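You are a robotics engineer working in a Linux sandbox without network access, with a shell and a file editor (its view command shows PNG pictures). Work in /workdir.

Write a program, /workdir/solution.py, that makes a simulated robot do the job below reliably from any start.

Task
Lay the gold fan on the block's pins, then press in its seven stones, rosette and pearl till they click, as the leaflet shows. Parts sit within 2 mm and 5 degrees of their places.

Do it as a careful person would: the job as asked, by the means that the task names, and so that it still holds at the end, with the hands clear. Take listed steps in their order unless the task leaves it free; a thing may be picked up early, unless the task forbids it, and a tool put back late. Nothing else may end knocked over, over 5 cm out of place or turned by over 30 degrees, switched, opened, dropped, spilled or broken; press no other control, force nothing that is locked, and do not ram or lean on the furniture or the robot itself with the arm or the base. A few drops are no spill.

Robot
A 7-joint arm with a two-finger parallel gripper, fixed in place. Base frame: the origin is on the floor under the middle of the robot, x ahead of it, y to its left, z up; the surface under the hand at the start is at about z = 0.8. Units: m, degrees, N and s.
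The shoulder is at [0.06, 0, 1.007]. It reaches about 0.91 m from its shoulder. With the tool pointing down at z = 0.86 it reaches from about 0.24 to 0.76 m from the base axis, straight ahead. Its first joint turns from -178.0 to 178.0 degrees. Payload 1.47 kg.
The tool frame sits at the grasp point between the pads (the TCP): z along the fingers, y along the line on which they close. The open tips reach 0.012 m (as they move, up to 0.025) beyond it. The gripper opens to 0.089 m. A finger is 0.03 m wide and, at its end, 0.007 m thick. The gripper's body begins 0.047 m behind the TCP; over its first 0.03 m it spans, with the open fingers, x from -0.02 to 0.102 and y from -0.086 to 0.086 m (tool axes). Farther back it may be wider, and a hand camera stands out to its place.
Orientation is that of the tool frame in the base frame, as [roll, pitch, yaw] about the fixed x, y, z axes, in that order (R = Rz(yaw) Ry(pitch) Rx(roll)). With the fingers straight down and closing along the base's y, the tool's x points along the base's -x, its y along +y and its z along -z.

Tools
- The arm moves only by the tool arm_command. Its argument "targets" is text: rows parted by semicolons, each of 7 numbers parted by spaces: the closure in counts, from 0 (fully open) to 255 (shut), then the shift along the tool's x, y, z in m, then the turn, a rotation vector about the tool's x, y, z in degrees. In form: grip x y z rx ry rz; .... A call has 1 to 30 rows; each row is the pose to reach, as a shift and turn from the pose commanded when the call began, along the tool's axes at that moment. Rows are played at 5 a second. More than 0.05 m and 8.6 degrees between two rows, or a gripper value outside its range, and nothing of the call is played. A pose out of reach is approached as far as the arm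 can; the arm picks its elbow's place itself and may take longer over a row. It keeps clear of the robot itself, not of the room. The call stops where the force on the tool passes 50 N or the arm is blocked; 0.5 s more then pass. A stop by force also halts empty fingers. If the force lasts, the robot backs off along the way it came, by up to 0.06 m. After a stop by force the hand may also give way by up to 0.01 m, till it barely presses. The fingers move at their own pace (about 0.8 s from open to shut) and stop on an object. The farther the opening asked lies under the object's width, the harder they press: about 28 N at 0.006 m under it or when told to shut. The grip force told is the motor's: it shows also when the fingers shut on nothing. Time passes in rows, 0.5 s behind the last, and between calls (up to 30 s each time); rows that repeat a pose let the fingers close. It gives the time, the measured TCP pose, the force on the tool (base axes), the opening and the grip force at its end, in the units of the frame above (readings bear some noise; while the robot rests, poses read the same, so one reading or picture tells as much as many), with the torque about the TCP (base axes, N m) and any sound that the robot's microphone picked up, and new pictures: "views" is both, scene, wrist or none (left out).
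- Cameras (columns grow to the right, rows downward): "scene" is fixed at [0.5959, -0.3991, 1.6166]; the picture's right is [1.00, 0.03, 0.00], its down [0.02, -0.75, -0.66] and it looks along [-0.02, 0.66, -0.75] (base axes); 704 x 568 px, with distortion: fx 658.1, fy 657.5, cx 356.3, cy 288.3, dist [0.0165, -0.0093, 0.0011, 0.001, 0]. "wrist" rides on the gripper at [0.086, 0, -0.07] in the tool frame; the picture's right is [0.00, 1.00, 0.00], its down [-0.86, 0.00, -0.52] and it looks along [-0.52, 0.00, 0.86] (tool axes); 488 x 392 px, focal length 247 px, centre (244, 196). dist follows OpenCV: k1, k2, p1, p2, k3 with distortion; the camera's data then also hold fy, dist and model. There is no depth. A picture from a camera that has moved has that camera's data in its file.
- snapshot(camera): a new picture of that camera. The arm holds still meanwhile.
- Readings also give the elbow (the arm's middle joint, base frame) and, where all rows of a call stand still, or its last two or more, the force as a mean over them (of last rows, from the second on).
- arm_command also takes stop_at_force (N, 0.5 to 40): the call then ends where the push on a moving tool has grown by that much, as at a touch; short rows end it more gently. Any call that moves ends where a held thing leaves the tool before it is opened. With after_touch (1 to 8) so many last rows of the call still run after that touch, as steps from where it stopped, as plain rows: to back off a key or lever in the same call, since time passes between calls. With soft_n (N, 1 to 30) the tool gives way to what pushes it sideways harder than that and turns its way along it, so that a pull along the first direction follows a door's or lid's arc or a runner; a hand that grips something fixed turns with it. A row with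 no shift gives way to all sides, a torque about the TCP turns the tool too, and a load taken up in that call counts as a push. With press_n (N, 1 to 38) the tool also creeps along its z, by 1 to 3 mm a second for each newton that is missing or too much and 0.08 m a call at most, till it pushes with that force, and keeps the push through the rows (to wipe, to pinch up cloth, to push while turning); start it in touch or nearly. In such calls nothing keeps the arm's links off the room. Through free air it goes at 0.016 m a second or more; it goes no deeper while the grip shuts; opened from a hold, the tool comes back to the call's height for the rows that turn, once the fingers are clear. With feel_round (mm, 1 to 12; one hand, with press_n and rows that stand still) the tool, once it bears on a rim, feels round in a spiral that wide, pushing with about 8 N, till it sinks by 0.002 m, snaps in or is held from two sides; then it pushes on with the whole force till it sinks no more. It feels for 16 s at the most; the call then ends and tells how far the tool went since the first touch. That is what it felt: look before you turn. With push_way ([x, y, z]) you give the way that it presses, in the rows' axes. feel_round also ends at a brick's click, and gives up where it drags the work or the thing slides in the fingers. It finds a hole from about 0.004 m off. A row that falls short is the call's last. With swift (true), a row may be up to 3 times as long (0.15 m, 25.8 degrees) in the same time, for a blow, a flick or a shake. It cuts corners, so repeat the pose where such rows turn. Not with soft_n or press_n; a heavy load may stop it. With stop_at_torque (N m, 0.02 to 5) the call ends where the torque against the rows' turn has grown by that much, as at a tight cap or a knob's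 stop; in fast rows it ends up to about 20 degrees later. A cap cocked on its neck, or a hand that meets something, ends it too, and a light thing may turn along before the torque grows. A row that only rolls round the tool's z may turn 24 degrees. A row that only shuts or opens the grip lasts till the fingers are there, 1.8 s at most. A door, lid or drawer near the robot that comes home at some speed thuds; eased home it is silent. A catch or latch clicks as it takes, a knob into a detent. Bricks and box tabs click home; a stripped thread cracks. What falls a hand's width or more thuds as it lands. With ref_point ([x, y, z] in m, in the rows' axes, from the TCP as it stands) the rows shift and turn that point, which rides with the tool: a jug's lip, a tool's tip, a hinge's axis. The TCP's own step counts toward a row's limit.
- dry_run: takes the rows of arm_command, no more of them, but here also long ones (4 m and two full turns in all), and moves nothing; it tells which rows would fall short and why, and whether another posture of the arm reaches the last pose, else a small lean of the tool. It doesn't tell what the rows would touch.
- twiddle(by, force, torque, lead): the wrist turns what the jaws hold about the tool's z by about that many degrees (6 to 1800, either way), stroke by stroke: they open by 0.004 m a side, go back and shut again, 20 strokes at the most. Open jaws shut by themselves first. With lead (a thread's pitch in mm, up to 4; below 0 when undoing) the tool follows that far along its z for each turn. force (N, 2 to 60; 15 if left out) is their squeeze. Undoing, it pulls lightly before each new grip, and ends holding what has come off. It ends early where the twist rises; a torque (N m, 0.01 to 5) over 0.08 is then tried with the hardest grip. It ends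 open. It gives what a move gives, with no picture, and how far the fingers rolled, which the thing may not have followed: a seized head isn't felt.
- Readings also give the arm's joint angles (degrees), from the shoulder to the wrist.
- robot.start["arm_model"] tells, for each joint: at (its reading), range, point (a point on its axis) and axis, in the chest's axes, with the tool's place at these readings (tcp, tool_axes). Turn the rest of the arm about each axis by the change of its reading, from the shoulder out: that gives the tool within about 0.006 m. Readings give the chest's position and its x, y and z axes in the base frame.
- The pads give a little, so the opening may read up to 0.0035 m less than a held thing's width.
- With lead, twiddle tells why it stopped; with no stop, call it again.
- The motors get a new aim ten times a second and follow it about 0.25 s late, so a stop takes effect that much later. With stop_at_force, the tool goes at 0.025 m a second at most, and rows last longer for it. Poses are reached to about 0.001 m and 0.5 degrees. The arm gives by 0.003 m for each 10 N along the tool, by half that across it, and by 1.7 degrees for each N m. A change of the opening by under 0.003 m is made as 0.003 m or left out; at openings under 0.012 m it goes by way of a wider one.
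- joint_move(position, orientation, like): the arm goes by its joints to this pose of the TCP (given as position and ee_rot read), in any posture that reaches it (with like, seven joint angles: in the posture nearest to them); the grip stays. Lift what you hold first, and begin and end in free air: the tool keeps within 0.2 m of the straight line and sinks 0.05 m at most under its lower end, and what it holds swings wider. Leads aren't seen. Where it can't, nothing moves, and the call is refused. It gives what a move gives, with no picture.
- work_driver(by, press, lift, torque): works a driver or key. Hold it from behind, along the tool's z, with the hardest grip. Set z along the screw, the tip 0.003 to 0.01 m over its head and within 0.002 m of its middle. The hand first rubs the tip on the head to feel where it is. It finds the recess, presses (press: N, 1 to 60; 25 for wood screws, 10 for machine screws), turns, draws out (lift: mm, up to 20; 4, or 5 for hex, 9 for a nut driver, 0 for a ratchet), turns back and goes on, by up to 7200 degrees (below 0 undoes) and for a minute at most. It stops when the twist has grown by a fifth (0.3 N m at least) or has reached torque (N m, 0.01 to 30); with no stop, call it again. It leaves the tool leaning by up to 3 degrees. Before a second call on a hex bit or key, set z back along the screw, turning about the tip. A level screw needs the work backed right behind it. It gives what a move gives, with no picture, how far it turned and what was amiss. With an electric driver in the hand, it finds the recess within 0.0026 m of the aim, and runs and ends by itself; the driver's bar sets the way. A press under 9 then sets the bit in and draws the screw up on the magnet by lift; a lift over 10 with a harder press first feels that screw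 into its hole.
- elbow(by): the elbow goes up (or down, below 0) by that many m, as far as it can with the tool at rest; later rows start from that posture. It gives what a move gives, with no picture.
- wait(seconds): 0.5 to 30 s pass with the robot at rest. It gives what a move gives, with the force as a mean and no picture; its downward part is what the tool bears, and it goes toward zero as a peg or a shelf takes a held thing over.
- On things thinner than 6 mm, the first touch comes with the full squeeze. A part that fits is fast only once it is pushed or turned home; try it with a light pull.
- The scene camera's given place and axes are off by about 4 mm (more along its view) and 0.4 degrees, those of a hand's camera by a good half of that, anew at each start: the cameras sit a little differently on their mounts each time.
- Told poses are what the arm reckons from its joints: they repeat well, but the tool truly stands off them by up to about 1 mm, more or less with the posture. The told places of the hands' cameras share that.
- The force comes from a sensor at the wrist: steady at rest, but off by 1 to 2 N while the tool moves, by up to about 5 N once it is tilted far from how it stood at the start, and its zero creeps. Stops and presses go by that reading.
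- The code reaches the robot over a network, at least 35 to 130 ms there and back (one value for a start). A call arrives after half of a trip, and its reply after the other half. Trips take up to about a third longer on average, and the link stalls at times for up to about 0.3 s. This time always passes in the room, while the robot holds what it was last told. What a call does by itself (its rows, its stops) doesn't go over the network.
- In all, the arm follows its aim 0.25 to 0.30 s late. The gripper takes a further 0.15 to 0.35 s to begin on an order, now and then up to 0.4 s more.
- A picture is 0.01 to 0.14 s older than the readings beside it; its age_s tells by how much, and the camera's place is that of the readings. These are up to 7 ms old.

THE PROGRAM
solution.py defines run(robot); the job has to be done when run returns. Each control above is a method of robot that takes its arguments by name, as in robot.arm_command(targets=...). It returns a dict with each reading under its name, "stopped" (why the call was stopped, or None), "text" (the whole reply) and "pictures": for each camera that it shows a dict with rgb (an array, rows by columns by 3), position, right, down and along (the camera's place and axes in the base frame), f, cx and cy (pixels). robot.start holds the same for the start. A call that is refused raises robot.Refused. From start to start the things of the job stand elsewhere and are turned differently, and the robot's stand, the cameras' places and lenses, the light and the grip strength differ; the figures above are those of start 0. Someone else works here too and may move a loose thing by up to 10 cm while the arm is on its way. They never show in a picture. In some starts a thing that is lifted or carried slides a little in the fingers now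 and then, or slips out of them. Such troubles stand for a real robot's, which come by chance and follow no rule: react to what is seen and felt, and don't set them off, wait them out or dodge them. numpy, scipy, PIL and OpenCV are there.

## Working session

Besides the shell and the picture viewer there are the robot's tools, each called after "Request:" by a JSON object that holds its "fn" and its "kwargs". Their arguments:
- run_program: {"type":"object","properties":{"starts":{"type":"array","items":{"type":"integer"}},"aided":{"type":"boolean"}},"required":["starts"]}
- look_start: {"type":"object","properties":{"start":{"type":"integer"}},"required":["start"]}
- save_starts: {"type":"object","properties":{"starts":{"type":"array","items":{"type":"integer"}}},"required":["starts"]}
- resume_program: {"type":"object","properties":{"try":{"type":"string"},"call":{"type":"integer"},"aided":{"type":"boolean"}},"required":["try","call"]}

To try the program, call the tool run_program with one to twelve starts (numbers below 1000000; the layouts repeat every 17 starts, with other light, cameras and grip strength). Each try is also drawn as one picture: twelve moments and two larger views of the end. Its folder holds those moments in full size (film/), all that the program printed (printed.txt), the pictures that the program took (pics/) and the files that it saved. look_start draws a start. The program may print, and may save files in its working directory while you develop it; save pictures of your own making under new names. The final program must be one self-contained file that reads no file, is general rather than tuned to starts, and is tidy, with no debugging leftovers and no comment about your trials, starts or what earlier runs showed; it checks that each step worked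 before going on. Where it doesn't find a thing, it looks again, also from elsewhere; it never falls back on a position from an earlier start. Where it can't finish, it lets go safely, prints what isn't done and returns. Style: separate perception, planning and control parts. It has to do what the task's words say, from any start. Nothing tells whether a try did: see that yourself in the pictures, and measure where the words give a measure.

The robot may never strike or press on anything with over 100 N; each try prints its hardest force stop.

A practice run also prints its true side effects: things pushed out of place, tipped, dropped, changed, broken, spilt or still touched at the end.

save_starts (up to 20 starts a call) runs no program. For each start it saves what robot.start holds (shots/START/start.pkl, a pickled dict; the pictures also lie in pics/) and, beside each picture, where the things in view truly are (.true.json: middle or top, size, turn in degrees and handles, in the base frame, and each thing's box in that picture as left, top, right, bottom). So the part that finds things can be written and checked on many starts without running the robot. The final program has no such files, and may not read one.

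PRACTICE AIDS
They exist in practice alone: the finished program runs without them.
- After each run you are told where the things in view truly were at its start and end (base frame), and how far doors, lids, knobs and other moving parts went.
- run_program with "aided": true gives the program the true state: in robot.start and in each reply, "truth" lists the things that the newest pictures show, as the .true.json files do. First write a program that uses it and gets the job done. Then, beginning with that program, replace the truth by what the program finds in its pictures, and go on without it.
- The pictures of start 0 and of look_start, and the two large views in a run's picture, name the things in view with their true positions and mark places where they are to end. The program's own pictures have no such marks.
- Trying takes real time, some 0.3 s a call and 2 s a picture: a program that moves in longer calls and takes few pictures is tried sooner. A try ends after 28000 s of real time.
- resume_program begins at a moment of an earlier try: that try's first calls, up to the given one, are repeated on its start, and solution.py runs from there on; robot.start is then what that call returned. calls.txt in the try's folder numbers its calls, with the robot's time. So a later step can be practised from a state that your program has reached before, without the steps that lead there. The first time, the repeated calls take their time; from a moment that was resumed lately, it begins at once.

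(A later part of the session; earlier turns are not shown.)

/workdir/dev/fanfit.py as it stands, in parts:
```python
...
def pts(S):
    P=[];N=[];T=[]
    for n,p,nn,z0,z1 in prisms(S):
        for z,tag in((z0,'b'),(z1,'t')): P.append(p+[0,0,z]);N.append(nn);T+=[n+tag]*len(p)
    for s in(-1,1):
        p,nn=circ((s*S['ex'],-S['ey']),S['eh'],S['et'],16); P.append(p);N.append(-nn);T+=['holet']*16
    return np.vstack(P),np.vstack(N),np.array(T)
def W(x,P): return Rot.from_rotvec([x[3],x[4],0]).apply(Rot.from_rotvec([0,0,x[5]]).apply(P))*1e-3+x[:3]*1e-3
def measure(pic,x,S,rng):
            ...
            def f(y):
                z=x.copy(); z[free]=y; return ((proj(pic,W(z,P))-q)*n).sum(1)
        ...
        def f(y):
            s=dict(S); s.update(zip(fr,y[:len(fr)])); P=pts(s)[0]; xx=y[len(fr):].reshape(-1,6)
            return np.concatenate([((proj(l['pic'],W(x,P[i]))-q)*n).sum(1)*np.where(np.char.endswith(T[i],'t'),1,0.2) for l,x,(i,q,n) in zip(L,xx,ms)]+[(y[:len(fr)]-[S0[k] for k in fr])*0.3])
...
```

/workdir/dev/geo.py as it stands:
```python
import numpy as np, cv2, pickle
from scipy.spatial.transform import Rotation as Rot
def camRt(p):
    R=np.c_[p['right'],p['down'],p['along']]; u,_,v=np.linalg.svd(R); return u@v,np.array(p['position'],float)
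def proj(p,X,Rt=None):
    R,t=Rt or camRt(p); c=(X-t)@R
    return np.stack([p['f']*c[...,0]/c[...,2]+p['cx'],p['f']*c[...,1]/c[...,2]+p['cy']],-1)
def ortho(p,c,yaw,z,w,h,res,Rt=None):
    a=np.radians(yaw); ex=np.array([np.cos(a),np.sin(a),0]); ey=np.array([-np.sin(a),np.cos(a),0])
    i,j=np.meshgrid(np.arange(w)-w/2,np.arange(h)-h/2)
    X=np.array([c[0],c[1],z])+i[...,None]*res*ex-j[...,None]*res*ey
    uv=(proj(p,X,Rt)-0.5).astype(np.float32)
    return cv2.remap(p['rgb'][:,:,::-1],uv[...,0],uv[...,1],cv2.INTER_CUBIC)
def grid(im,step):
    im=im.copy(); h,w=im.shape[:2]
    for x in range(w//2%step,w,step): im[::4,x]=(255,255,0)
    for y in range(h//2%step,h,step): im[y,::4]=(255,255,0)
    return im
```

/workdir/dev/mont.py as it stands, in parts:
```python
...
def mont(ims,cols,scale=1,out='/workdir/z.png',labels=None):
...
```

```bash
cd /workdir/dev; cat > t.py <<'EOF'
from fanfit import *
np.set_printoptions(suppress=True,linewidth=200,precision=2)
S,X=pickle.load(open('fan.pkl','rb'))
L=pickle.load(open('../runs/004_start0/log.pkl','rb'))
Rm=Rot.from_euler('y',-31.17,degrees=True).as_matrix()@np.array([[0,-1,0],[1,0,0],[0,0,1.]])
tm=np.array([85.75,0,-71.2])
print('tag | tcp told | tcp from cam told | rot told | rot from cam | fan fit (should be const)')
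for l in L:
    pic=l['pic']; x=X[2].copy()
    for rng in(5,3,3):
        idx,q,n=measure(pic,x,S,rng); P,_,T=pts(S); m=np.char.endswith(T[idx],'t'); idx,q,n=idx[m],q[m],n[m]
        x=least_squares(lambda y:((proj(pic,W(y,P[idx]))-q)*n).sum(1),x,loss='cauchy',f_scale=rng/10,x_scale='jac').x
    R,t=camRt(pic); Rt=R@Rm.T; p=t*1000-Rt@tm; o=np.array([426,310,865])
    e=Rot.from_matrix(Rt).as_euler('xyz',degrees=True); f=lambda e:np.array([e[0]%360-180,e[1],e[2]-45])
    print(l['tag'].ljust(9),np.array(l['r']['position'])*1000-o,p-o,f(l['r']['ee_rot']),f(e),(x-X[2])*[1,1,1,57.3,57.3,57.3])
EOF
python3 t.py
```

```text
tag | tcp told | tcp from cam told | rot told | rot from cam | fan fit (should be const)
arr       [-0.3 -0.1  0.5] [-0.06 -0.4   0.08] [ 0.   0.1 -0.1] [-0.1   0.05 -0.06] [-0.12  0.59 -0.15 -0.02  0.12  0.02]
w         [-0.3 -0.2  0.7] [-0.14 -0.52  0.61] [ 0.   0.  -0.1] [-0.13 -0.06 -0.07] [-0.12  0.5   0.11  0.02  0.07  0.02]
w         [-0.3 -0.2  0.7] [-0.14 -0.53  0.62] [ 0.   0.1 -0.1] [-0.13 -0.05 -0.06] [-0.12  0.5   0.16  0.04  0.1  -0.01]
x+.3      [0.7 0.  0.5] [ 0.92 -0.54  0.45] [ 0.   0.1 -0.1] [-0.11 -0.03 -0.07] [-0.09  0.49 -0.02 -0.    0.18  0.03]
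x+.3      [0.3 0.9 0.6] [0.83 0.48 0.53] [ 0.   0.1 -0.1] [-0.1  -0.05 -0.06] [-0.1   0.51  0.15  0.02  0.11  0.04]
x+.3      [0.3 0.8 0.6] [0.83 0.39 0.53] [ 0.   0.1 -0.1] [-0.1  -0.05 -0.07] [-0.1   0.43  0.14  0.05  0.04  0.04]
x+.3      [0.3 0.8 0.6] [0.83 0.39 0.53] [ 0.   0.1 -0.1] [-0.1  -0.05 -0.07] [-0.1   0.44  0.12  0.01  0.08  0.04]
x+.3      [1.6 0.9 0.6] [1.94 0.36 0.64] [ 0.   0.  -0.1] [-0.12 -0.04 -0.06] [-0.05  0.4   0.2  -0.06  0.11  0.05]
x+.3      [1.5 0.9 0.6] [1.84 0.46 0.64] [ 0.   0.1 -0.1] [-0.12 -0.04 -0.06] [-0.14  0.51  0.21 -0.11 -0.    0.09]
x+.3      [1.5 2.1 0.5] [1.84 1.48 0.62] [ 0.   0.1 -0.1] [-0.1  -0.05 -0.06] [-0.06  0.53  0.29 -0.01 -0.01  0.05]
x+.3      [1.6 2.1 0.5] [1.84 1.49 0.62] [ 0.   0.1 -0.1] [-0.1  -0.06 -0.06] [-0.06  0.53  0.23  0.02  0.03  0.05]
x+.3      [1.5 2.1 0.5] [1.84 1.49 0.62] [ 0.   0.1 -0.1] [-0.1  -0.06 -0.06] [-0.08  0.53  0.21 -0.03  0.    0.08]
x+.3      [2.6 2.  0.5] [3.07 1.56 0.52] [ 0.   0.1 -0.1] [-0.11 -0.06 -0.04] [ 0.14  0.56  0.11 -0.01  0.04  0.08]
x-.3      [2.6 2.  0.5] [3.07 1.56 0.51] [ 0.   0.1 -0.1] [-0.11 -0.06 -0.04] [ 0.13  0.58  0.09 -0.03 -0.03  0.1 ]
x-.3      [1.4 1.9 0.5] [1.86 1.37 0.71] [ 0.   0.1 -0.1] [-0.13 -0.06 -0.06] [-0.01  0.39  0.25 -0.05  0.04  0.06]
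x-.3      [1.5 1.9 0.5] [1.96 1.37 0.61] [ 0.   0.1 -0.1] [-0.13 -0.06 -0.06] [ 0.06  0.4   0.21 -0.01 -0.03  0.06]
x-.3      [1.5 1.9 0.5] [1.96 1.37 0.71] [ 0.   0.1 -0.1] [-0.13 -0.06 -0.06] [ 0.07  0.41  0.3  -0.02 -0.    0.06]
x-.3      [1.5 1.  0.6] [1.95 0.38 0.72] [ 0.   0.1 -0.1] [-0.13 -0.06 -0.07] [ 0.01  0.41  0.24 -0.07 -0.04  0.04]
x-.3      [1.5 1.1 0.6] [1.95 0.48 0.72] [ 0.   0.1 -0.1] [-0.13 -0.06 -0.07] [ 0.03  0.51  0.27 -0.11  0.03  0.06]
x-.3      [0.4 0.9 0.7] [0.95 0.36 0.43] [ 0.   0.1 -0.1] [-0.13 -0.05 -0.06] [ 0.06  0.37 -0.02 -0.05 -0.01  0.06]
x-.3      [0.4 0.8 0.6] [0.95 0.36 0.33] [ 0.   0.1 -0.1] [-0.13 -0.04 -0.06] [ 0.06  0.37 -0.08  0.01  0.02  0.05]
z+.3      [ 0.3  0.6 -0.5] [ 0.73  0.44 -0.63] [ 0.   0.1 -0.1] [-0.12 -0.02 -0.06] [-0.08  0.47  0.02 -0.02  0.09  0.04]
z+.3      [ 0.3  0.6 -0.4] [ 0.84  0.55 -0.45] [ 0.   0.1 -0.1] [-0.12 -0.03 -0.06] [-0.05  0.57  0.1  -0.03  0.05  0.05]
z+.3      [ 0.3  0.6 -0.4] [ 0.74  0.55 -0.45] [ 0.   0.1 -0.1] [-0.12 -0.03 -0.06] [-0.17  0.57  0.11 -0.06 -0.03  0.06]
z+.3      [ 0.3  0.7 -0.4] [ 0.74  0.55 -0.45] [ 0.   0.1 -0.1] [-0.12 -0.03 -0.06] [-0.13  0.54  0.13 -0.01  0.04  0.04]
z+.3      [ 0.5  0.6 -1.4] [ 0.73  0.58 -1.47] [ 0.   0.1 -0.1] [-0.1  -0.05 -0.06] [-0.15  0.68  0.15 -0.05 -0.03  0.05]
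z+.3      [ 0.5  0.6 -1.4] [ 0.74  0.69 -1.48] [ 0.   0.1 -0.1] [-0.1  -0.06 -0.06] [-0.17  0.77  0.08 -0.05 -0.01  0.06]
rx+.1     [ 0.5  0.6 -1.4] [ 0.74  0.69 -1.39] [ 0.   0.1 -0.1] [-0.1  -0.06 -0.06] [-0.2   0.78  0.19 -0.08 -0.1   0.1 ]
rx+.1     [ 0.5  0.6 -1.4] [ 0.74  0.69 -1.38] [ 0.   0.1 -0.1] [-0.1  -0.06 -0.06] [-0.17  0.77  0.19 -0.04 -0.04  0.06]
rx+.1     [ 0.5  0.6 -1.4] [ 0.84  0.69 -1.38] [ 0.   0.1 -0.1] [-0.1  -0.06 -0.06] [-0.1   0.8   0.2  -0.12 -0.08  0.09]
rx+.1     [ 0.9  0.3 -1.2] [ 1.31  0.08 -1.25] [ 0.3  0.1 -0.1] [ 0.21 -0.03  0.  ] [ 0.05  0.45  0.1  -0.12  0.06  0.05]
rx+.1     [ 0.8  0.3 -1.2] [ 1.3   0.07 -1.24] [ 0.3  0.1 -0.1] [ 0.21 -0.03 -0.  ] [ 0.12  0.46  0.19 -0.04  0.07  0.04]
rx+.1     [ 0.8  0.3 -1.2] [ 1.3   0.07 -1.24] [ 0.3  0.1 -0.1] [ 0.21 -0.03  0.  ] [ 0.12  0.47  0.18 -0.1   0.03  0.06]
loop x+.2 [ 1.   0.6 -2. ] [ 1.4   0.28 -1.95] [ 0.3  0.1 -0.1] [ 0.22 -0.03 -0.  ] [-0.    0.48  0.11 -0.04  0.07  0.05]
loop x+.2 [ 0.9  0.4 -1.7] [ 1.3   0.08 -1.65] [ 0.3  0.1 -0.1] [ 0.22 -0.03 -0.  ] [-0.03  0.49  0.18  0.02 -0.01  0.05]
loop x+.2 [ 0.9  0.6 -1.5] [ 1.31  0.31 -1.41] [ 0.7 -0.2 -0.1] [ 0.58 -0.27  0.01] [ 0.    0.49  0.2  -0.04  0.09  0.04]
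loop x+.2 [ 0.7  0.5 -1.5] [ 1.1  0.2 -1.3] [ 0.7 -0.2 -0.1] [ 0.59 -0.27  0.02] [-0.02  0.41  0.3   0.01  0.02  0.03]
loop x+.2 [ 1.3  1.4 -1.4] [ 2.01  0.91 -1.42] [ 0.7 -0.2 -0.1] [ 0.58 -0.28  0.01] [ 0.09  0.4   0.1  -0.01 -0.01  0.06]
loop x+.2 [ 0.8  1.  -1.3] [ 1.52  0.52 -1.33] [ 0.7 -0.2 -0.1] [ 0.58 -0.29  0.01] [0.13 0.31 0.08 0.04 0.08 0.03]
loop x+.2 [ 1.7  1.7 -1.1] [ 2.52  1.12 -1.23] [ 0.7 -0.2 -0.1] [ 0.58 -0.29  0.01] [ 0.15  0.33  0.   -0.07 -0.    0.05]
loop x+.2 [ 1.1  1.3 -1.6] [ 1.91  0.82 -1.62] [ 0.7 -0.2 -0.1] [ 0.58 -0.28  0.01] [ 0.19  0.34  0.04 -0.07  0.08  0.06]
```

```bash
cd /workdir/dev; cat > cal.py <<'EOF'
from fanfit import *
np.set_printoptions(suppress=True,linewidth=200,precision=2)
S,X=pickle.load(open('fan.pkl','rb'))
L3=pickle.load(open('../runs/003_start0/log.pkl','rb')); L2=pickle.load(open('../runs/002_start0/log.pkl','rb'))
def adj(pic,c):
    R,t=camRt(pic); R2=R@Rot.from_rotvec(np.radians(c[3:])).as_matrix(); q=dict(pic); q.update(position=t+R@c[:3]*1e-3,right=R2[:,0],down=R2[:,1],along=R2[:,2]); return q
if __name__=='__main__':
    L=L3[:8]+L2[1:4]; P,_,T=pts(S); ms=[]
    for l,x in zip(L,X):
        i,q,n=measure(l['pic'],x,S,3); m=np.char.endswith(T[i],'t'); ms.append((i[m],q[m],n[m]))
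    for sel in (range(6),range(8),range(11),[0,2,4],[1,3,5]):
        sel=list(sel)
        def f(y):
            x=np.r_[y[6:8],800,0,0,y[8]]; e=y[9:].reshape(-1,6)
            return np.concatenate([((proj(adj(L[k]['pic'],y[:6]),W(x+e[j]*[1,1,1,.01745,.01745,.01745],P[ms[k][0]]))-ms[k][1])*ms[k][2]).sum(1) for j,k in enumerate(sel)]+[(e/[.3,.3,.3,.05,.05,.05]).ravel()*0.5,y[:6]/[2,2,2,.3,.3,.3]*0.5])
        o=least_squares(f,np.r_[np.zeros(6),467,356,X[0,5],np.zeros(6*len(sel))],loss='soft_l1',f_scale=0.3,x_scale='jac')
        print(o.x[:9],np.degrees(o.x[8]))
        if len(sel)==11: print(o.x[9:].reshape(-1,6)); pickle.dump(o.x[:6],open('cal0.pkl','wb'))
EOF
python3 cal.py; cat > t.py <<'EOF'
from cal import *
c=pickle.load(open('cal0.pkl','rb'))
ims=[grid(ortho(adj(l['pic'],c),[0.513,0.402],-45,0.82,720,560,0.001/4),40) for l in (L3[8],L3[10],L2[5],L2[4])]
ims+=[grid(ortho(adj(l['pic'],c),[0.6,0.3],-45,0.80,720,560,0.001/0.8),80) for l in (L2[4],L2[6])]
mont(ims,2)
EOF
python3 t.py
```

```text
[  1.81  -1.8   -1.07   0.04  -0.1   -0.08 467.84 355.9    2.48] 142.22028703720264
[  1.63  -1.88  -1.11  -0.    -0.    -0.24 467.77 355.92   2.49] 142.40974717223966
[  1.47  -2.    -1.05  -0.     0.07  -0.27 467.83 355.93   2.49] 142.46076523364525
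[[-0.22  0.14  0.01 -0.    0.   -0.01]
 [-0.02  0.09  0.09 -0.02  0.03  0.  ]
 [-0.11 -0.44 -0.11 -0.23  0.01 -0.04]
 [-0.02  0.13 -0.04 -0.27 -0.    0.01]
 [ 0.05 -0.07 -0.29 -0.02 -0.01  0.03]
 [-0.04  0.08 -0.17  0.   -0.01  0.04]
 [-0.1  -0.14 -0.42 -0.02 -0.02  0.01]
 [ 0.04 -0.12 -0.16 -0.01  0.01 -0.06]
 [ 0.31  0.04  0.94 -0.03 -0.02  0.02]
 [ 0.02  0.55  1.3   0.   -0.    0.01]
 [ 0.21 -0.17  0.58 -0.01  0.   -0.06]]
[  1.84  -1.77  -1.09   0.03  -0.12  -0.1  467.78 355.81   2.48] 142.20252646452093
[  1.68  -1.75  -1.05   0.07  -0.06  -0.05 467.88 355.97   2.48] 142.23684772694963
```

View /workdir/z.png

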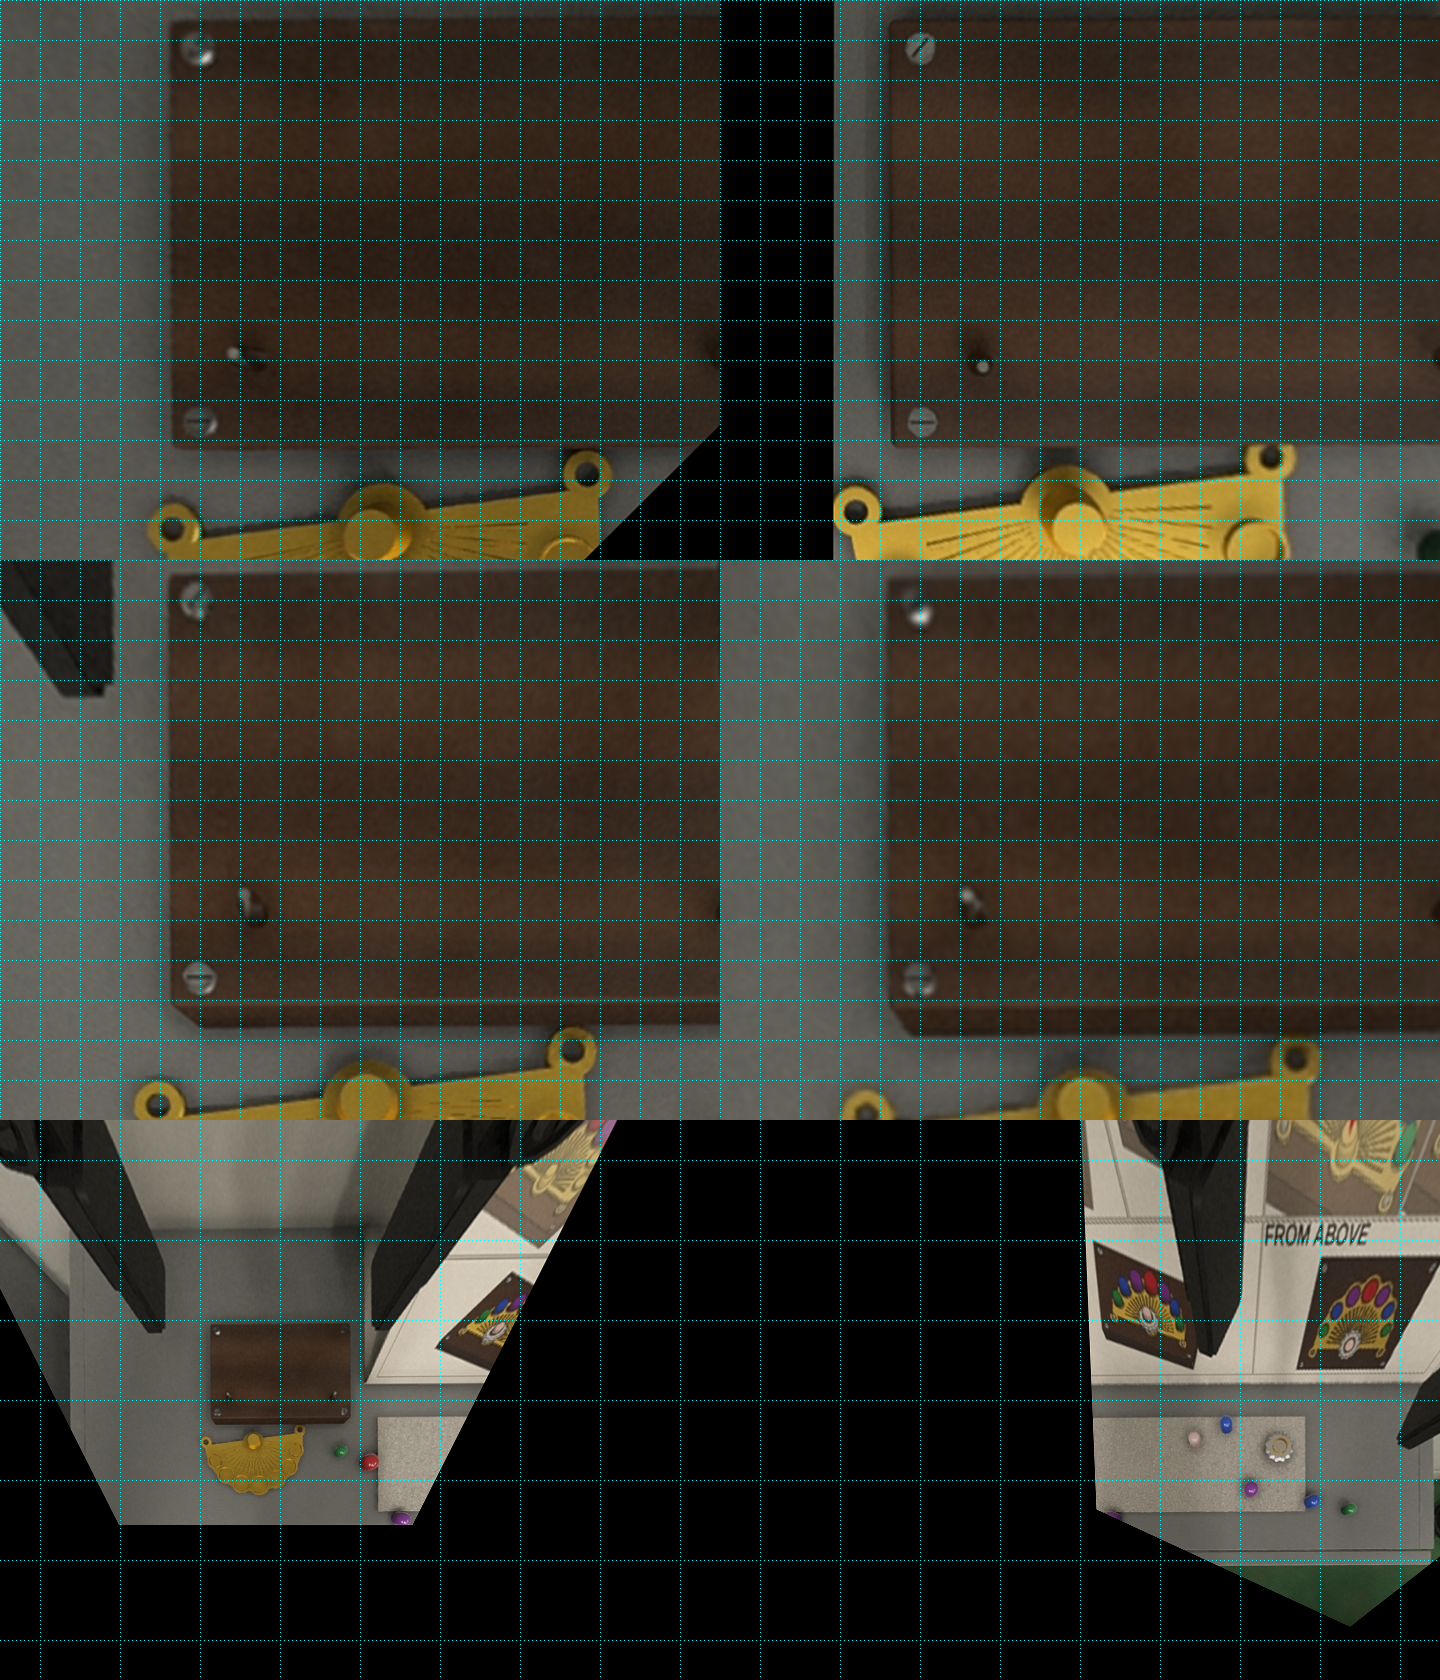

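```bash
cd /workdir/dev; cat > t.py <<'EOF'
from cal import *
c=pickle.load(open('cal0.pkl','rb'))
V=[adj(l['pic'],c) for l in L3[:12]+L2[1:6]]
u=np.array([.7071,-.7071,0]); v=np.array([.7071,.7071,0])
o=np.array([513,402,800.])+u*(252-360)/4+v*(280-358)/4+u*58+v*8   # where the post goes
print(o)
# params: pose x,y,yaw ; half width, front, back, height, screw inset, pin height, pin x
def Wb(y,P): return W(np.r_[y[0],y[1],800,0,0,y[2]],P)
def model(y):
    hw,fr,bk,h,si,ph,px=y[3:10]; t=np.linspace(.08,.92,25)
    E=np.r_[np.c_[-hw+2*hw*t,0*t+fr],np.c_[-hw+2*hw*t,0*t+bk],np.c_[0*t-hw,fr+(bk-fr)*t],np.c_[0*t+hw,fr+(bk-fr)*t]]
    N=np.repeat([[0,-1,0],[0,1,0],[-1,0,0],[1,0,0]],25,0)
    sp=np.array([[-hw+si,fr+si,h+.5],[hw-si,fr+si,h+.5],[-hw+si,bk-si,h+.5],[hw-si,bk-si,h+.5],[-px,-8,h+ph],[px,-8,h+ph]])
    return np.c_[E,np.full(100,h)],N,sp
y=np.array([o[0],o[1],np.radians(-44.7),78,-30,77,20,7,11,58])
for it,rng in enumerate((5,3,3,3)):
    E,N,sp=model(y); M=[]
    for p in V:
        C=camRt(p)[1]; uv=proj(p,Wb(y,E)); tg=proj(p,Wb(y,E+np.cross([0,0,1],N)*.1))-uv; n=np.c_[-tg[:,1],tg[:,0]]; n/=np.linalg.norm(n,axis=1)[:,None]; n*=np.sign((n*(proj(p,Wb(y,E+N*.1))-uv)).sum(1))[:,None]
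        far=((Wb(y,E+N)-Wb(y,E))*(C-Wb(y,E))).sum(1)<0
        vis=lambda uv:(uv[:,0]>8)&(uv[:,0]<480)&(uv[:,1]>8)&(uv[:,1]<384)&~((uv[:,1]>240)&(abs(uv[:,0]-244)>80))
        g=cv2.GaussianBlur(p['rgb'].astype(np.float32),(0,0),.5).mean(2); s=np.arange(-rng,rng+.01,.25); q=uv[:,None]+s[None,:,None]*n[:,None]-.5
        pr=map_coordinates(g,[q[...,1],q[...,0]],order=3); d=pr[:,4:]-pr[:,:-4]; j=np.clip(d.argmax(1),1,d.shape[1]-2); i=np.arange(100); a,b,cc=d[i,j-1],d[i,j],d[i,j+1]
        off=s[j+2]+.125*(a-cc)/np.minimum(a-2*b+cc,-1e-6); ok=far&vis(uv)&(b>5)&(abs(off)<rng-.8)
        su=proj(p,Wb(y,sp)); so=vis(su); cen=su.copy()
        for k in np.flatnonzero(so):
            r=(5 if k<4 else 2.6)*1e-3*247/((Wb(y,sp[k])-C)@p['along']); yy,xx=np.mgrid[:392,:488]+.5
            for _ in range(3):
                m=(xx-cen[k,0])**2+(yy-cen[k,1])**2<r*r; b_=p['rgb'][...,2][m].astype(float); w=np.clip((b_-45)/25,0,1)
                if w.sum()>2: cen[k]=[(w*xx[m]).sum()/w.sum(),(w*yy[m]).sum()/w.sum()]
                else: so[k]=False
        M.append((ok,uv+off[:,None]*n,n,so,cen))
    def f(z,split=False):
        r=[];r2=[]
        for j,(p,(ok,q,n,so,cen)) in enumerate(zip(V,M)):
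            E,N,sp=model(z); e=z[10+3*j:13+3*j]; r.append(((proj(p,Wb(z,E+e))-q)*n).sum(1)[ok]); r2.append((proj(p,Wb(z,sp+e))-cen)[so].ravel()*2); r.append(e*2)
        return (r,r2) if split else np.concatenate(r+r2)
    res=least_squares(f,np.r_[y,np.zeros(3*len(V))],loss='cauchy',f_scale=.4,x_scale='jac'); y=res.x[:10]; print(y,np.degrees(y[2]),np.median(abs(res.fun)))
print(np.round(np.concatenate(f(res.x,True)[1])/2,1))
print('pin y free:')
m0=model
def model(z):
    E,N,sp=m0(z); sp[4:,1]+=z[-1]; return E,N,sp
pickle.dump(y,open('blk0.pkl','wb'))
# stones
def hullpts(p,pos,r,hc,hd,rb):
    a=np.arange(48)*2*np.pi/48; ph=np.linspace(0,np.pi/2,10)
    prof=np.r_[[[r-rb,0],[r,rb]],np.c_[r*np.cos(ph),hc+hd*np.sin(ph)]]
    return (np.stack([prof[:,0,None]*np.cos(a),prof[:,0,None]*np.sin(a),prof[:,1,None]+0*a],-1).reshape(-1,3)+pos)*1e-3
VV=[adj(l['pic'],c) for l in L3+L2[1:9]]
for name,pos,r,col in [('red',[547,240,800],9.5,[1,-.5,-.5]),('green',[533,274,800],6.5,[-.7,1,-.3]),('purple',[668,70,803],8.5,[.4,-1,.6]),('blue',[702,145,803],7.5,[-.8,-.2,1]),('pearl',[663,160,803],7,[1,-.7,-.3])]:
    z=np.r_[pos[:2],r,10,.62*r]; 
    g3=lambda z,p,e=0: hullpts(p,np.r_[z[:2],pos[2]]+e,z[2],z[3],z[4],.3)
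    vs=[p for p in VV if (lambda uv,d: 30<uv[0]<458 and 30<uv[1]<230+(abs(uv[0]-244)<60)*130 and d<0.22)(proj(p,np.array(pos)*1e-3),np.linalg.norm(p['position']-np.array(pos)*1e-3))]
    for rng in(4,3,2):
        M=[]
        for p in vs:
            uv=proj(p,g3(z,p)); h=cv2.convexHull(uv.astype(np.float32),returnPoints=False)[:,0]; t=np.roll(uv[h],-1,0)-np.roll(uv[h],1,0); n=np.c_[t[:,1],-t[:,0]]; n/=np.linalg.norm(n,axis=1)[:,None]; n*=np.sign(((uv[h]-uv[h].mean(0))*n).sum(1))[:,None]
            g=cv2.GaussianBlur(p['rgb'].astype(np.float32),(0,0),.5)@np.array(col); s=np.arange(-rng,rng+.01,.25); q=uv[h][:,None]+s[None,:,None]*n[:,None]-.5
            pr=map_coordinates(g,[q[...,1],q[...,0]],order=3); d=-(pr[:,4:]-pr[:,:-4]); j=np.clip(d.argmax(1),1,d.shape[1]-2); i=np.arange(len(h)); a,b,cc=d[i,j-1],d[i,j],d[i,j+1]
            off=s[j+2]+np.clip(.125*(a-cc)/np.minimum(a-2*b+cc,-1e-6),-.2,.2); M.append((h,uv[h]+off[:,None]*n,n))
        f=lambda w:np.concatenate([((proj(p,g3(w,p,w[5+3*j:8+3*j])[h])-q)*n).sum(1) for j,(p,(h,q,n)) in enumerate(zip(vs,M))]+[w[5:]*2])
        res=least_squares(f,np.r_[z,np.zeros(3*len(vs))],loss='cauchy',f_scale=.4); z=res.x[:5]
    print(name,len(vs),z,np.median(abs(res.fun)))
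EOF
python3 t.py
```

```text
[526.79 371.95 800.  ]
[527.37 370.69  -0.78  79.98 -29.85  78.29  19.24   7.13  10.07  58.4 ] -44.58037837697658 0.1180436298589001
[527.13 370.68  -0.78  80.   -29.72  78.44  19.18   7.2   10.47  58.02] -44.57741671936728 0.1129746485932474
[527.1  370.66  -0.78  79.95 -29.67  78.45  19.26   7.2   10.53  57.97] -44.58884726174058 0.10900833174559921
[527.14 370.72  -0.78  79.96 -29.73  78.36  19.25   7.17  10.61  58.01] -44.576331708411466 0.11277943987986624
[ 0.  -2.2  0.3 -0.7 -1.6 -0.1 -0.  -0.8  0.7  0.8 -1.3 -0.5 -0.7  0.   1.3 -0.1  0.1  0.  -0.3 -0.   0.1  0.3 -0.   0.3  0.  -0.   0.1 -5.1 -0.   1.4 -0.6  1.3 -2.1  0.6 -0.1 -0.8  0.9 -0.2 -1.6
 -0.9 -1.1 -2.7 -0.1  3.7  0.8 -1.5  0.8 -0.8  1.6 -2.2  1.   0.2 -0.3 -0.1 -0.4 -0.3  2.  -0.   1.3 -0.6  0.7  0.2 -0.   1.9  0.2 -0.1  0.1  0.1  0.1 -1.6 -0.8  2.1 -0.  -0.   0.  -0.   0.4  0.5
 -0.9  0.1  0.9  1.6  0.1 -0.4  0.1 -0.3  0.7  0.2 -0.6 -0.1 -0.3  0.2 -0.2  0.2 -0.5  0.4]
pin y free:
red 1 [548.26 238.84   9.29   9.27   5.96] 0.11810237162436286
green 7 [535.77 272.34   6.1    9.15   4.3 ] 0.1727077293194199
purple 5 [668.22  69.46   8.     9.71   5.31] 0.16298005405938396
blue 3 [701.98 144.33   7.18   9.46   4.29] 0.14963902871971405
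pearl 2 [664.8  160.04   6.69   8.28   4.94] 0.23950971382718805
```

```bash
cd /workdir/dev; cat > t2.py <<'EOF'
from cal import *
c=pickle.load(open('cal0.pkl','rb'))
def hullpts(pos,r,hc,hd,rb=.3):
    a=np.arange(48)*2*np.pi/48; ph=np.linspace(0,np.pi/2,10)
    prof=np.r_[[[r-rb,0],[r,rb]],np.c_[r*np.cos(ph),hc+hd*np.sin(ph)]]
    return (np.stack([prof[:,0,None]*np.cos(a),prof[:,0,None]*np.sin(a),prof[:,1,None]+0*a],-1).reshape(-1,3)+pos)*1e-3
VV=[adj(l['pic'],c) for l in L3+L2[1:9]]; ims=[];lab=[]
for pos,r,ks in [([533,274,800],6.5,[0,2,6,10,12,16,17,20]),([547,240,800],9.5,[0,12,16,19]),([668,70,803],8.5,[13,14,15,22]),([663,160,803],7,[12,21,22,23])]:
  for k in ks:
    p=VV[k]; uv=proj(p,hullpts(np.array(pos),r,10,.62*r)); m=np.round(uv.mean(0)).astype(int)
    im=cv2.resize(cv2.getRectSubPix(p['rgb'][:,:,::-1].copy(),(70,70),(m[0]-.5,m[1]-.5)),None,fx=4,fy=4,interpolation=cv2.INTER_CUBIC)
    cv2.polylines(im,[cv2.convexHull(np.round((uv-m+35)*4-.5).astype(np.int32))],True,(0,255,255)); ims.append(im); lab.append(k)
mont(ims,5,labels=lab)
EOF
python3 t2.py
```

```text
(no output)
```

View /workdir/z.png

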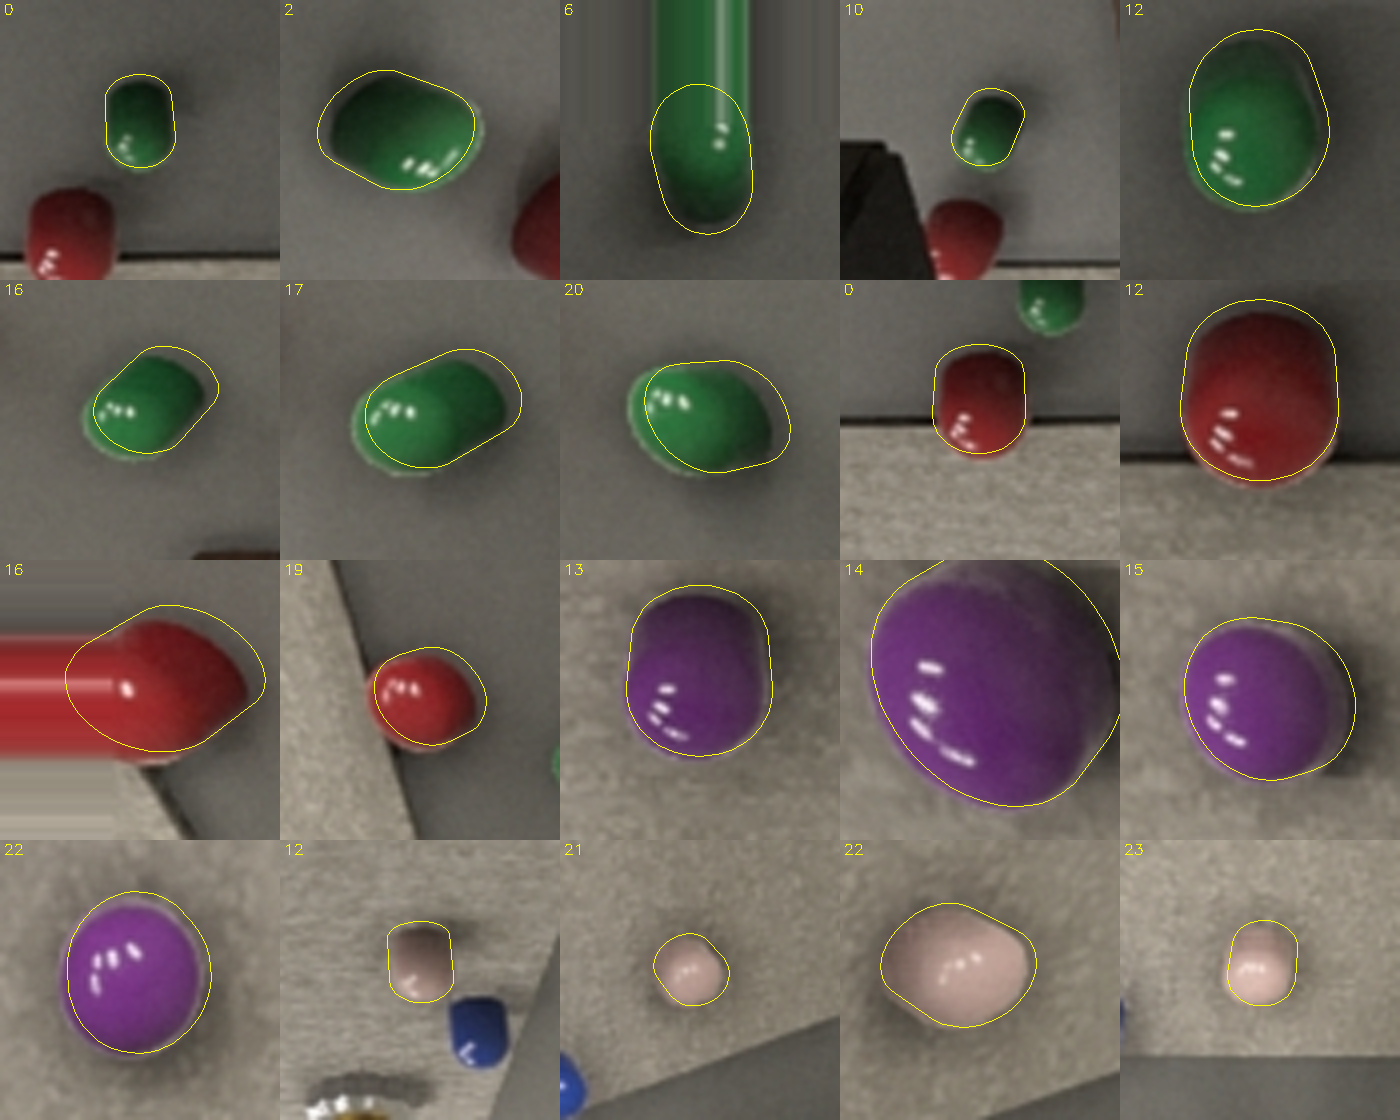

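```bash
cd /workdir/dev; cat > t.py <<'EOF'
from geo import *; from mont import mont
import json,collections
np.set_printoptions(suppress=True,linewidth=200,precision=2)
D=collections.defaultdict(list); ims=[]
for i in range(17):
    d=pickle.load(open(f'../shots/{i}/start.pkl','rb'))
    for cam in('scene','wrist'):
        p=d['pictures'][cam]; im=cv2.GaussianBlur(p['rgb'].astype(np.float32),(0,0),.8); l=np.log(im+8); ab=np.stack([l[...,0]-l[...,1],l[...,2]-l[...,1]],-1)
        s=ab[(im[...,1]>60)&(im[...,1]<200)]; m=np.zeros(2)
        for r in(.3,.15,.08): m=np.median(s[np.linalg.norm(s-m,axis=1)<r],0)
        ab-=m; D['cast'+cam].append(np.r_[m,0,0,0])
        for t in json.load(open(f'../shots/{i}/pics/000_{cam}.true.json'))['things']:
            if 'box' in t and t['name'].split()[0] in('red','green','blue','purple','pearl','fan'):
                x0,y0,x1,y1=t['box']; w,h=(x1-x0)//4,(y1-y0)//4; q=np.median(ab[y0+h:y1-h,x0+w:x1-w].reshape(-1,2),0)
                D[t['name']+cam].append(np.r_[q,np.degrees(np.arctan2(q[1],q[0])),np.hypot(*q),np.median(im[y0+h:y1-h,x0+w:x1-w,1])])
    if i in (1,5,6,8,9,12): ims.append(grid(ortho(d['pictures']['scene'],[0.5,0.3],-45,.8,620,380,.0018),56))
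for k in sorted(D): print(k.ljust(20),len(D[k]),*np.percentile(np.array(D[k]),[3,50,97],axis=0))
mont(ims,3)
EOF
python3 t.py
```

```text
blue stonescene      33 [ -0.38   0.64 112.44   0.7   38.06] [ -0.33   0.7  115.5    0.77  60.63] [ -0.27   0.74 117.88   0.84  82.47]
blue stonewrist      25 [ -0.33   0.49 104.64   0.51  44.86] [ -0.23   0.62 111.11   0.66  77.12] [ -0.13   0.69 115.67   0.77 103.07]
castscene            17 [-0.04 -0.1   0.    0.    0.  ] [ 0.01 -0.07  0.    0.    0.  ] [ 0.04 -0.03  0.    0.    0.  ]
castwrist            17 [-0.07 -0.1   0.    0.    0.  ] [-0.02 -0.06  0.    0.    0.  ] [ 0.07 -0.02  0.    0.    0.  ]
fan settingscene     17 [  0.2   -0.95 -77.37   0.91  74.3 ] [  0.22  -0.93 -76.68   0.95  88.49] [  0.24  -0.88 -74.52   0.98 118.88]
fan settingwrist     13 [  0.18  -0.94 -78.33   0.91  90.  ] [  0.2   -0.91 -77.51   0.94 125.7 ] [  0.21  -0.89 -77.1    0.96 161.  ]
green stonescene     34 [  -0.84   -0.44 -152.37    0.67   50.94] [  -0.7    -0.41 -149.91    0.81   87.49] [  -0.55   -0.36 -145.13    0.95  126.41]
green stonewrist     30 [  -0.66   -0.41 -149.79    0.49   76.36] [  -0.52   -0.35 -147.31    0.63  103.81] [  -0.4    -0.28 -142.24    0.78  139.17]
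pearlscene           17 [ 0.12  0.02  7.96  0.12 95.06] [  0.13   0.03  12.5    0.13 134.43] [  0.14   0.03  15.86   0.14 180.2 ]
pearlwrist           16 [  0.11  -0.    -0.71   0.11 115.01] [  0.13   0.02   8.03   0.13 140.14] [  0.14   0.03  13.44   0.15 168.89]
purple stonescene    34 [ 0.48  0.65 52.56  0.81 30.77] [ 0.55  0.74 53.15  0.92 48.36] [ 0.62  0.83 53.91  1.04 66.6 ]
purple stonewrist    26 [ 0.36  0.49 51.39  0.61 40.2 ] [ 0.47  0.62 53.01  0.77 60.39] [ 0.59  0.78 54.51  0.97 84.13]
red stonescene       17 [ 0.93  0.08  4.74  0.94 27.64] [ 1.09  0.12  6.14  1.09 37.3 ] [ 1.2   0.16  7.8   1.21 51.72]
red stonewrist       14 [ 0.73  0.05  3.59  0.73 35.78] [ 0.92  0.09  5.35  0.93 50.52] [ 1.08  0.1   6.16  1.08 73.01]
```

View /workdir/z.png

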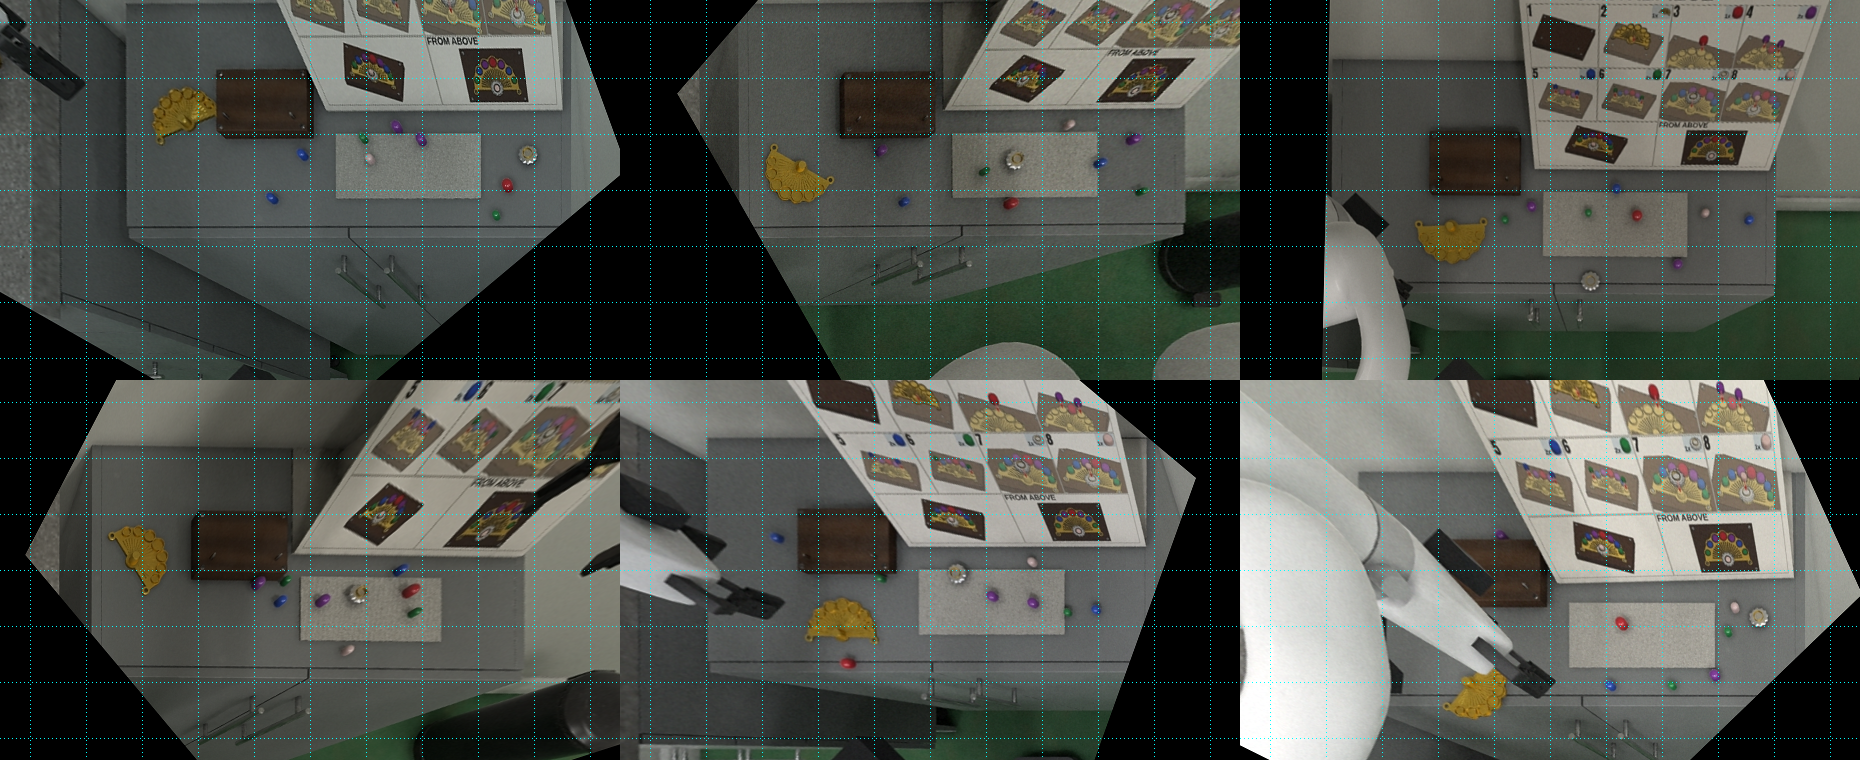

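```bash
cd /workdir/dev; cat > t2.py <<'EOF'
from cal import *
c=pickle.load(open('cal0.pkl','rb'))
Rm=Rot.from_euler('y',-31.17,degrees=True).as_matrix()@np.array([[0,-1,0],[1,0,0],[0,0,1.]]); tm=np.array([85.75,0,-71.2])*1e-3
p0=adj(dict(position=tm,right=Rm[:,0],down=Rm[:,1],along=Rm[:,2],f=247.3,cx=244,cy=196),c)
ims=[]
for l,w,tip,x0 in [(L2[1],89,12,10),(L2[13],16,25.3,150)]:
    im=cv2.resize((255*(l['pic']['rgb'][:,:,::-1]/255.)**.6).astype(np.uint8),None,fx=5,fy=5,interpolation=cv2.INTER_CUBIC)
    for s in(-1,1):
        B=np.array([[x,s*(w/2+y),tip-z] for x in(-15,15) for y in(0,7) for z in(0,40)]); uv=np.round(proj(p0,B*1e-3)*5-.5).astype(int)
        for i in range(8):
            for j in(1,2,4):
                if i&j==0: cv2.line(im,tuple(uv[i]),tuple(uv[i|j]),(0,255,255),1)
    ims.append(im[215*5:,x0*5:(x0+180)*5])
mont(ims,2)
EOF
python3 t2.py
```

```text
(no output)
```

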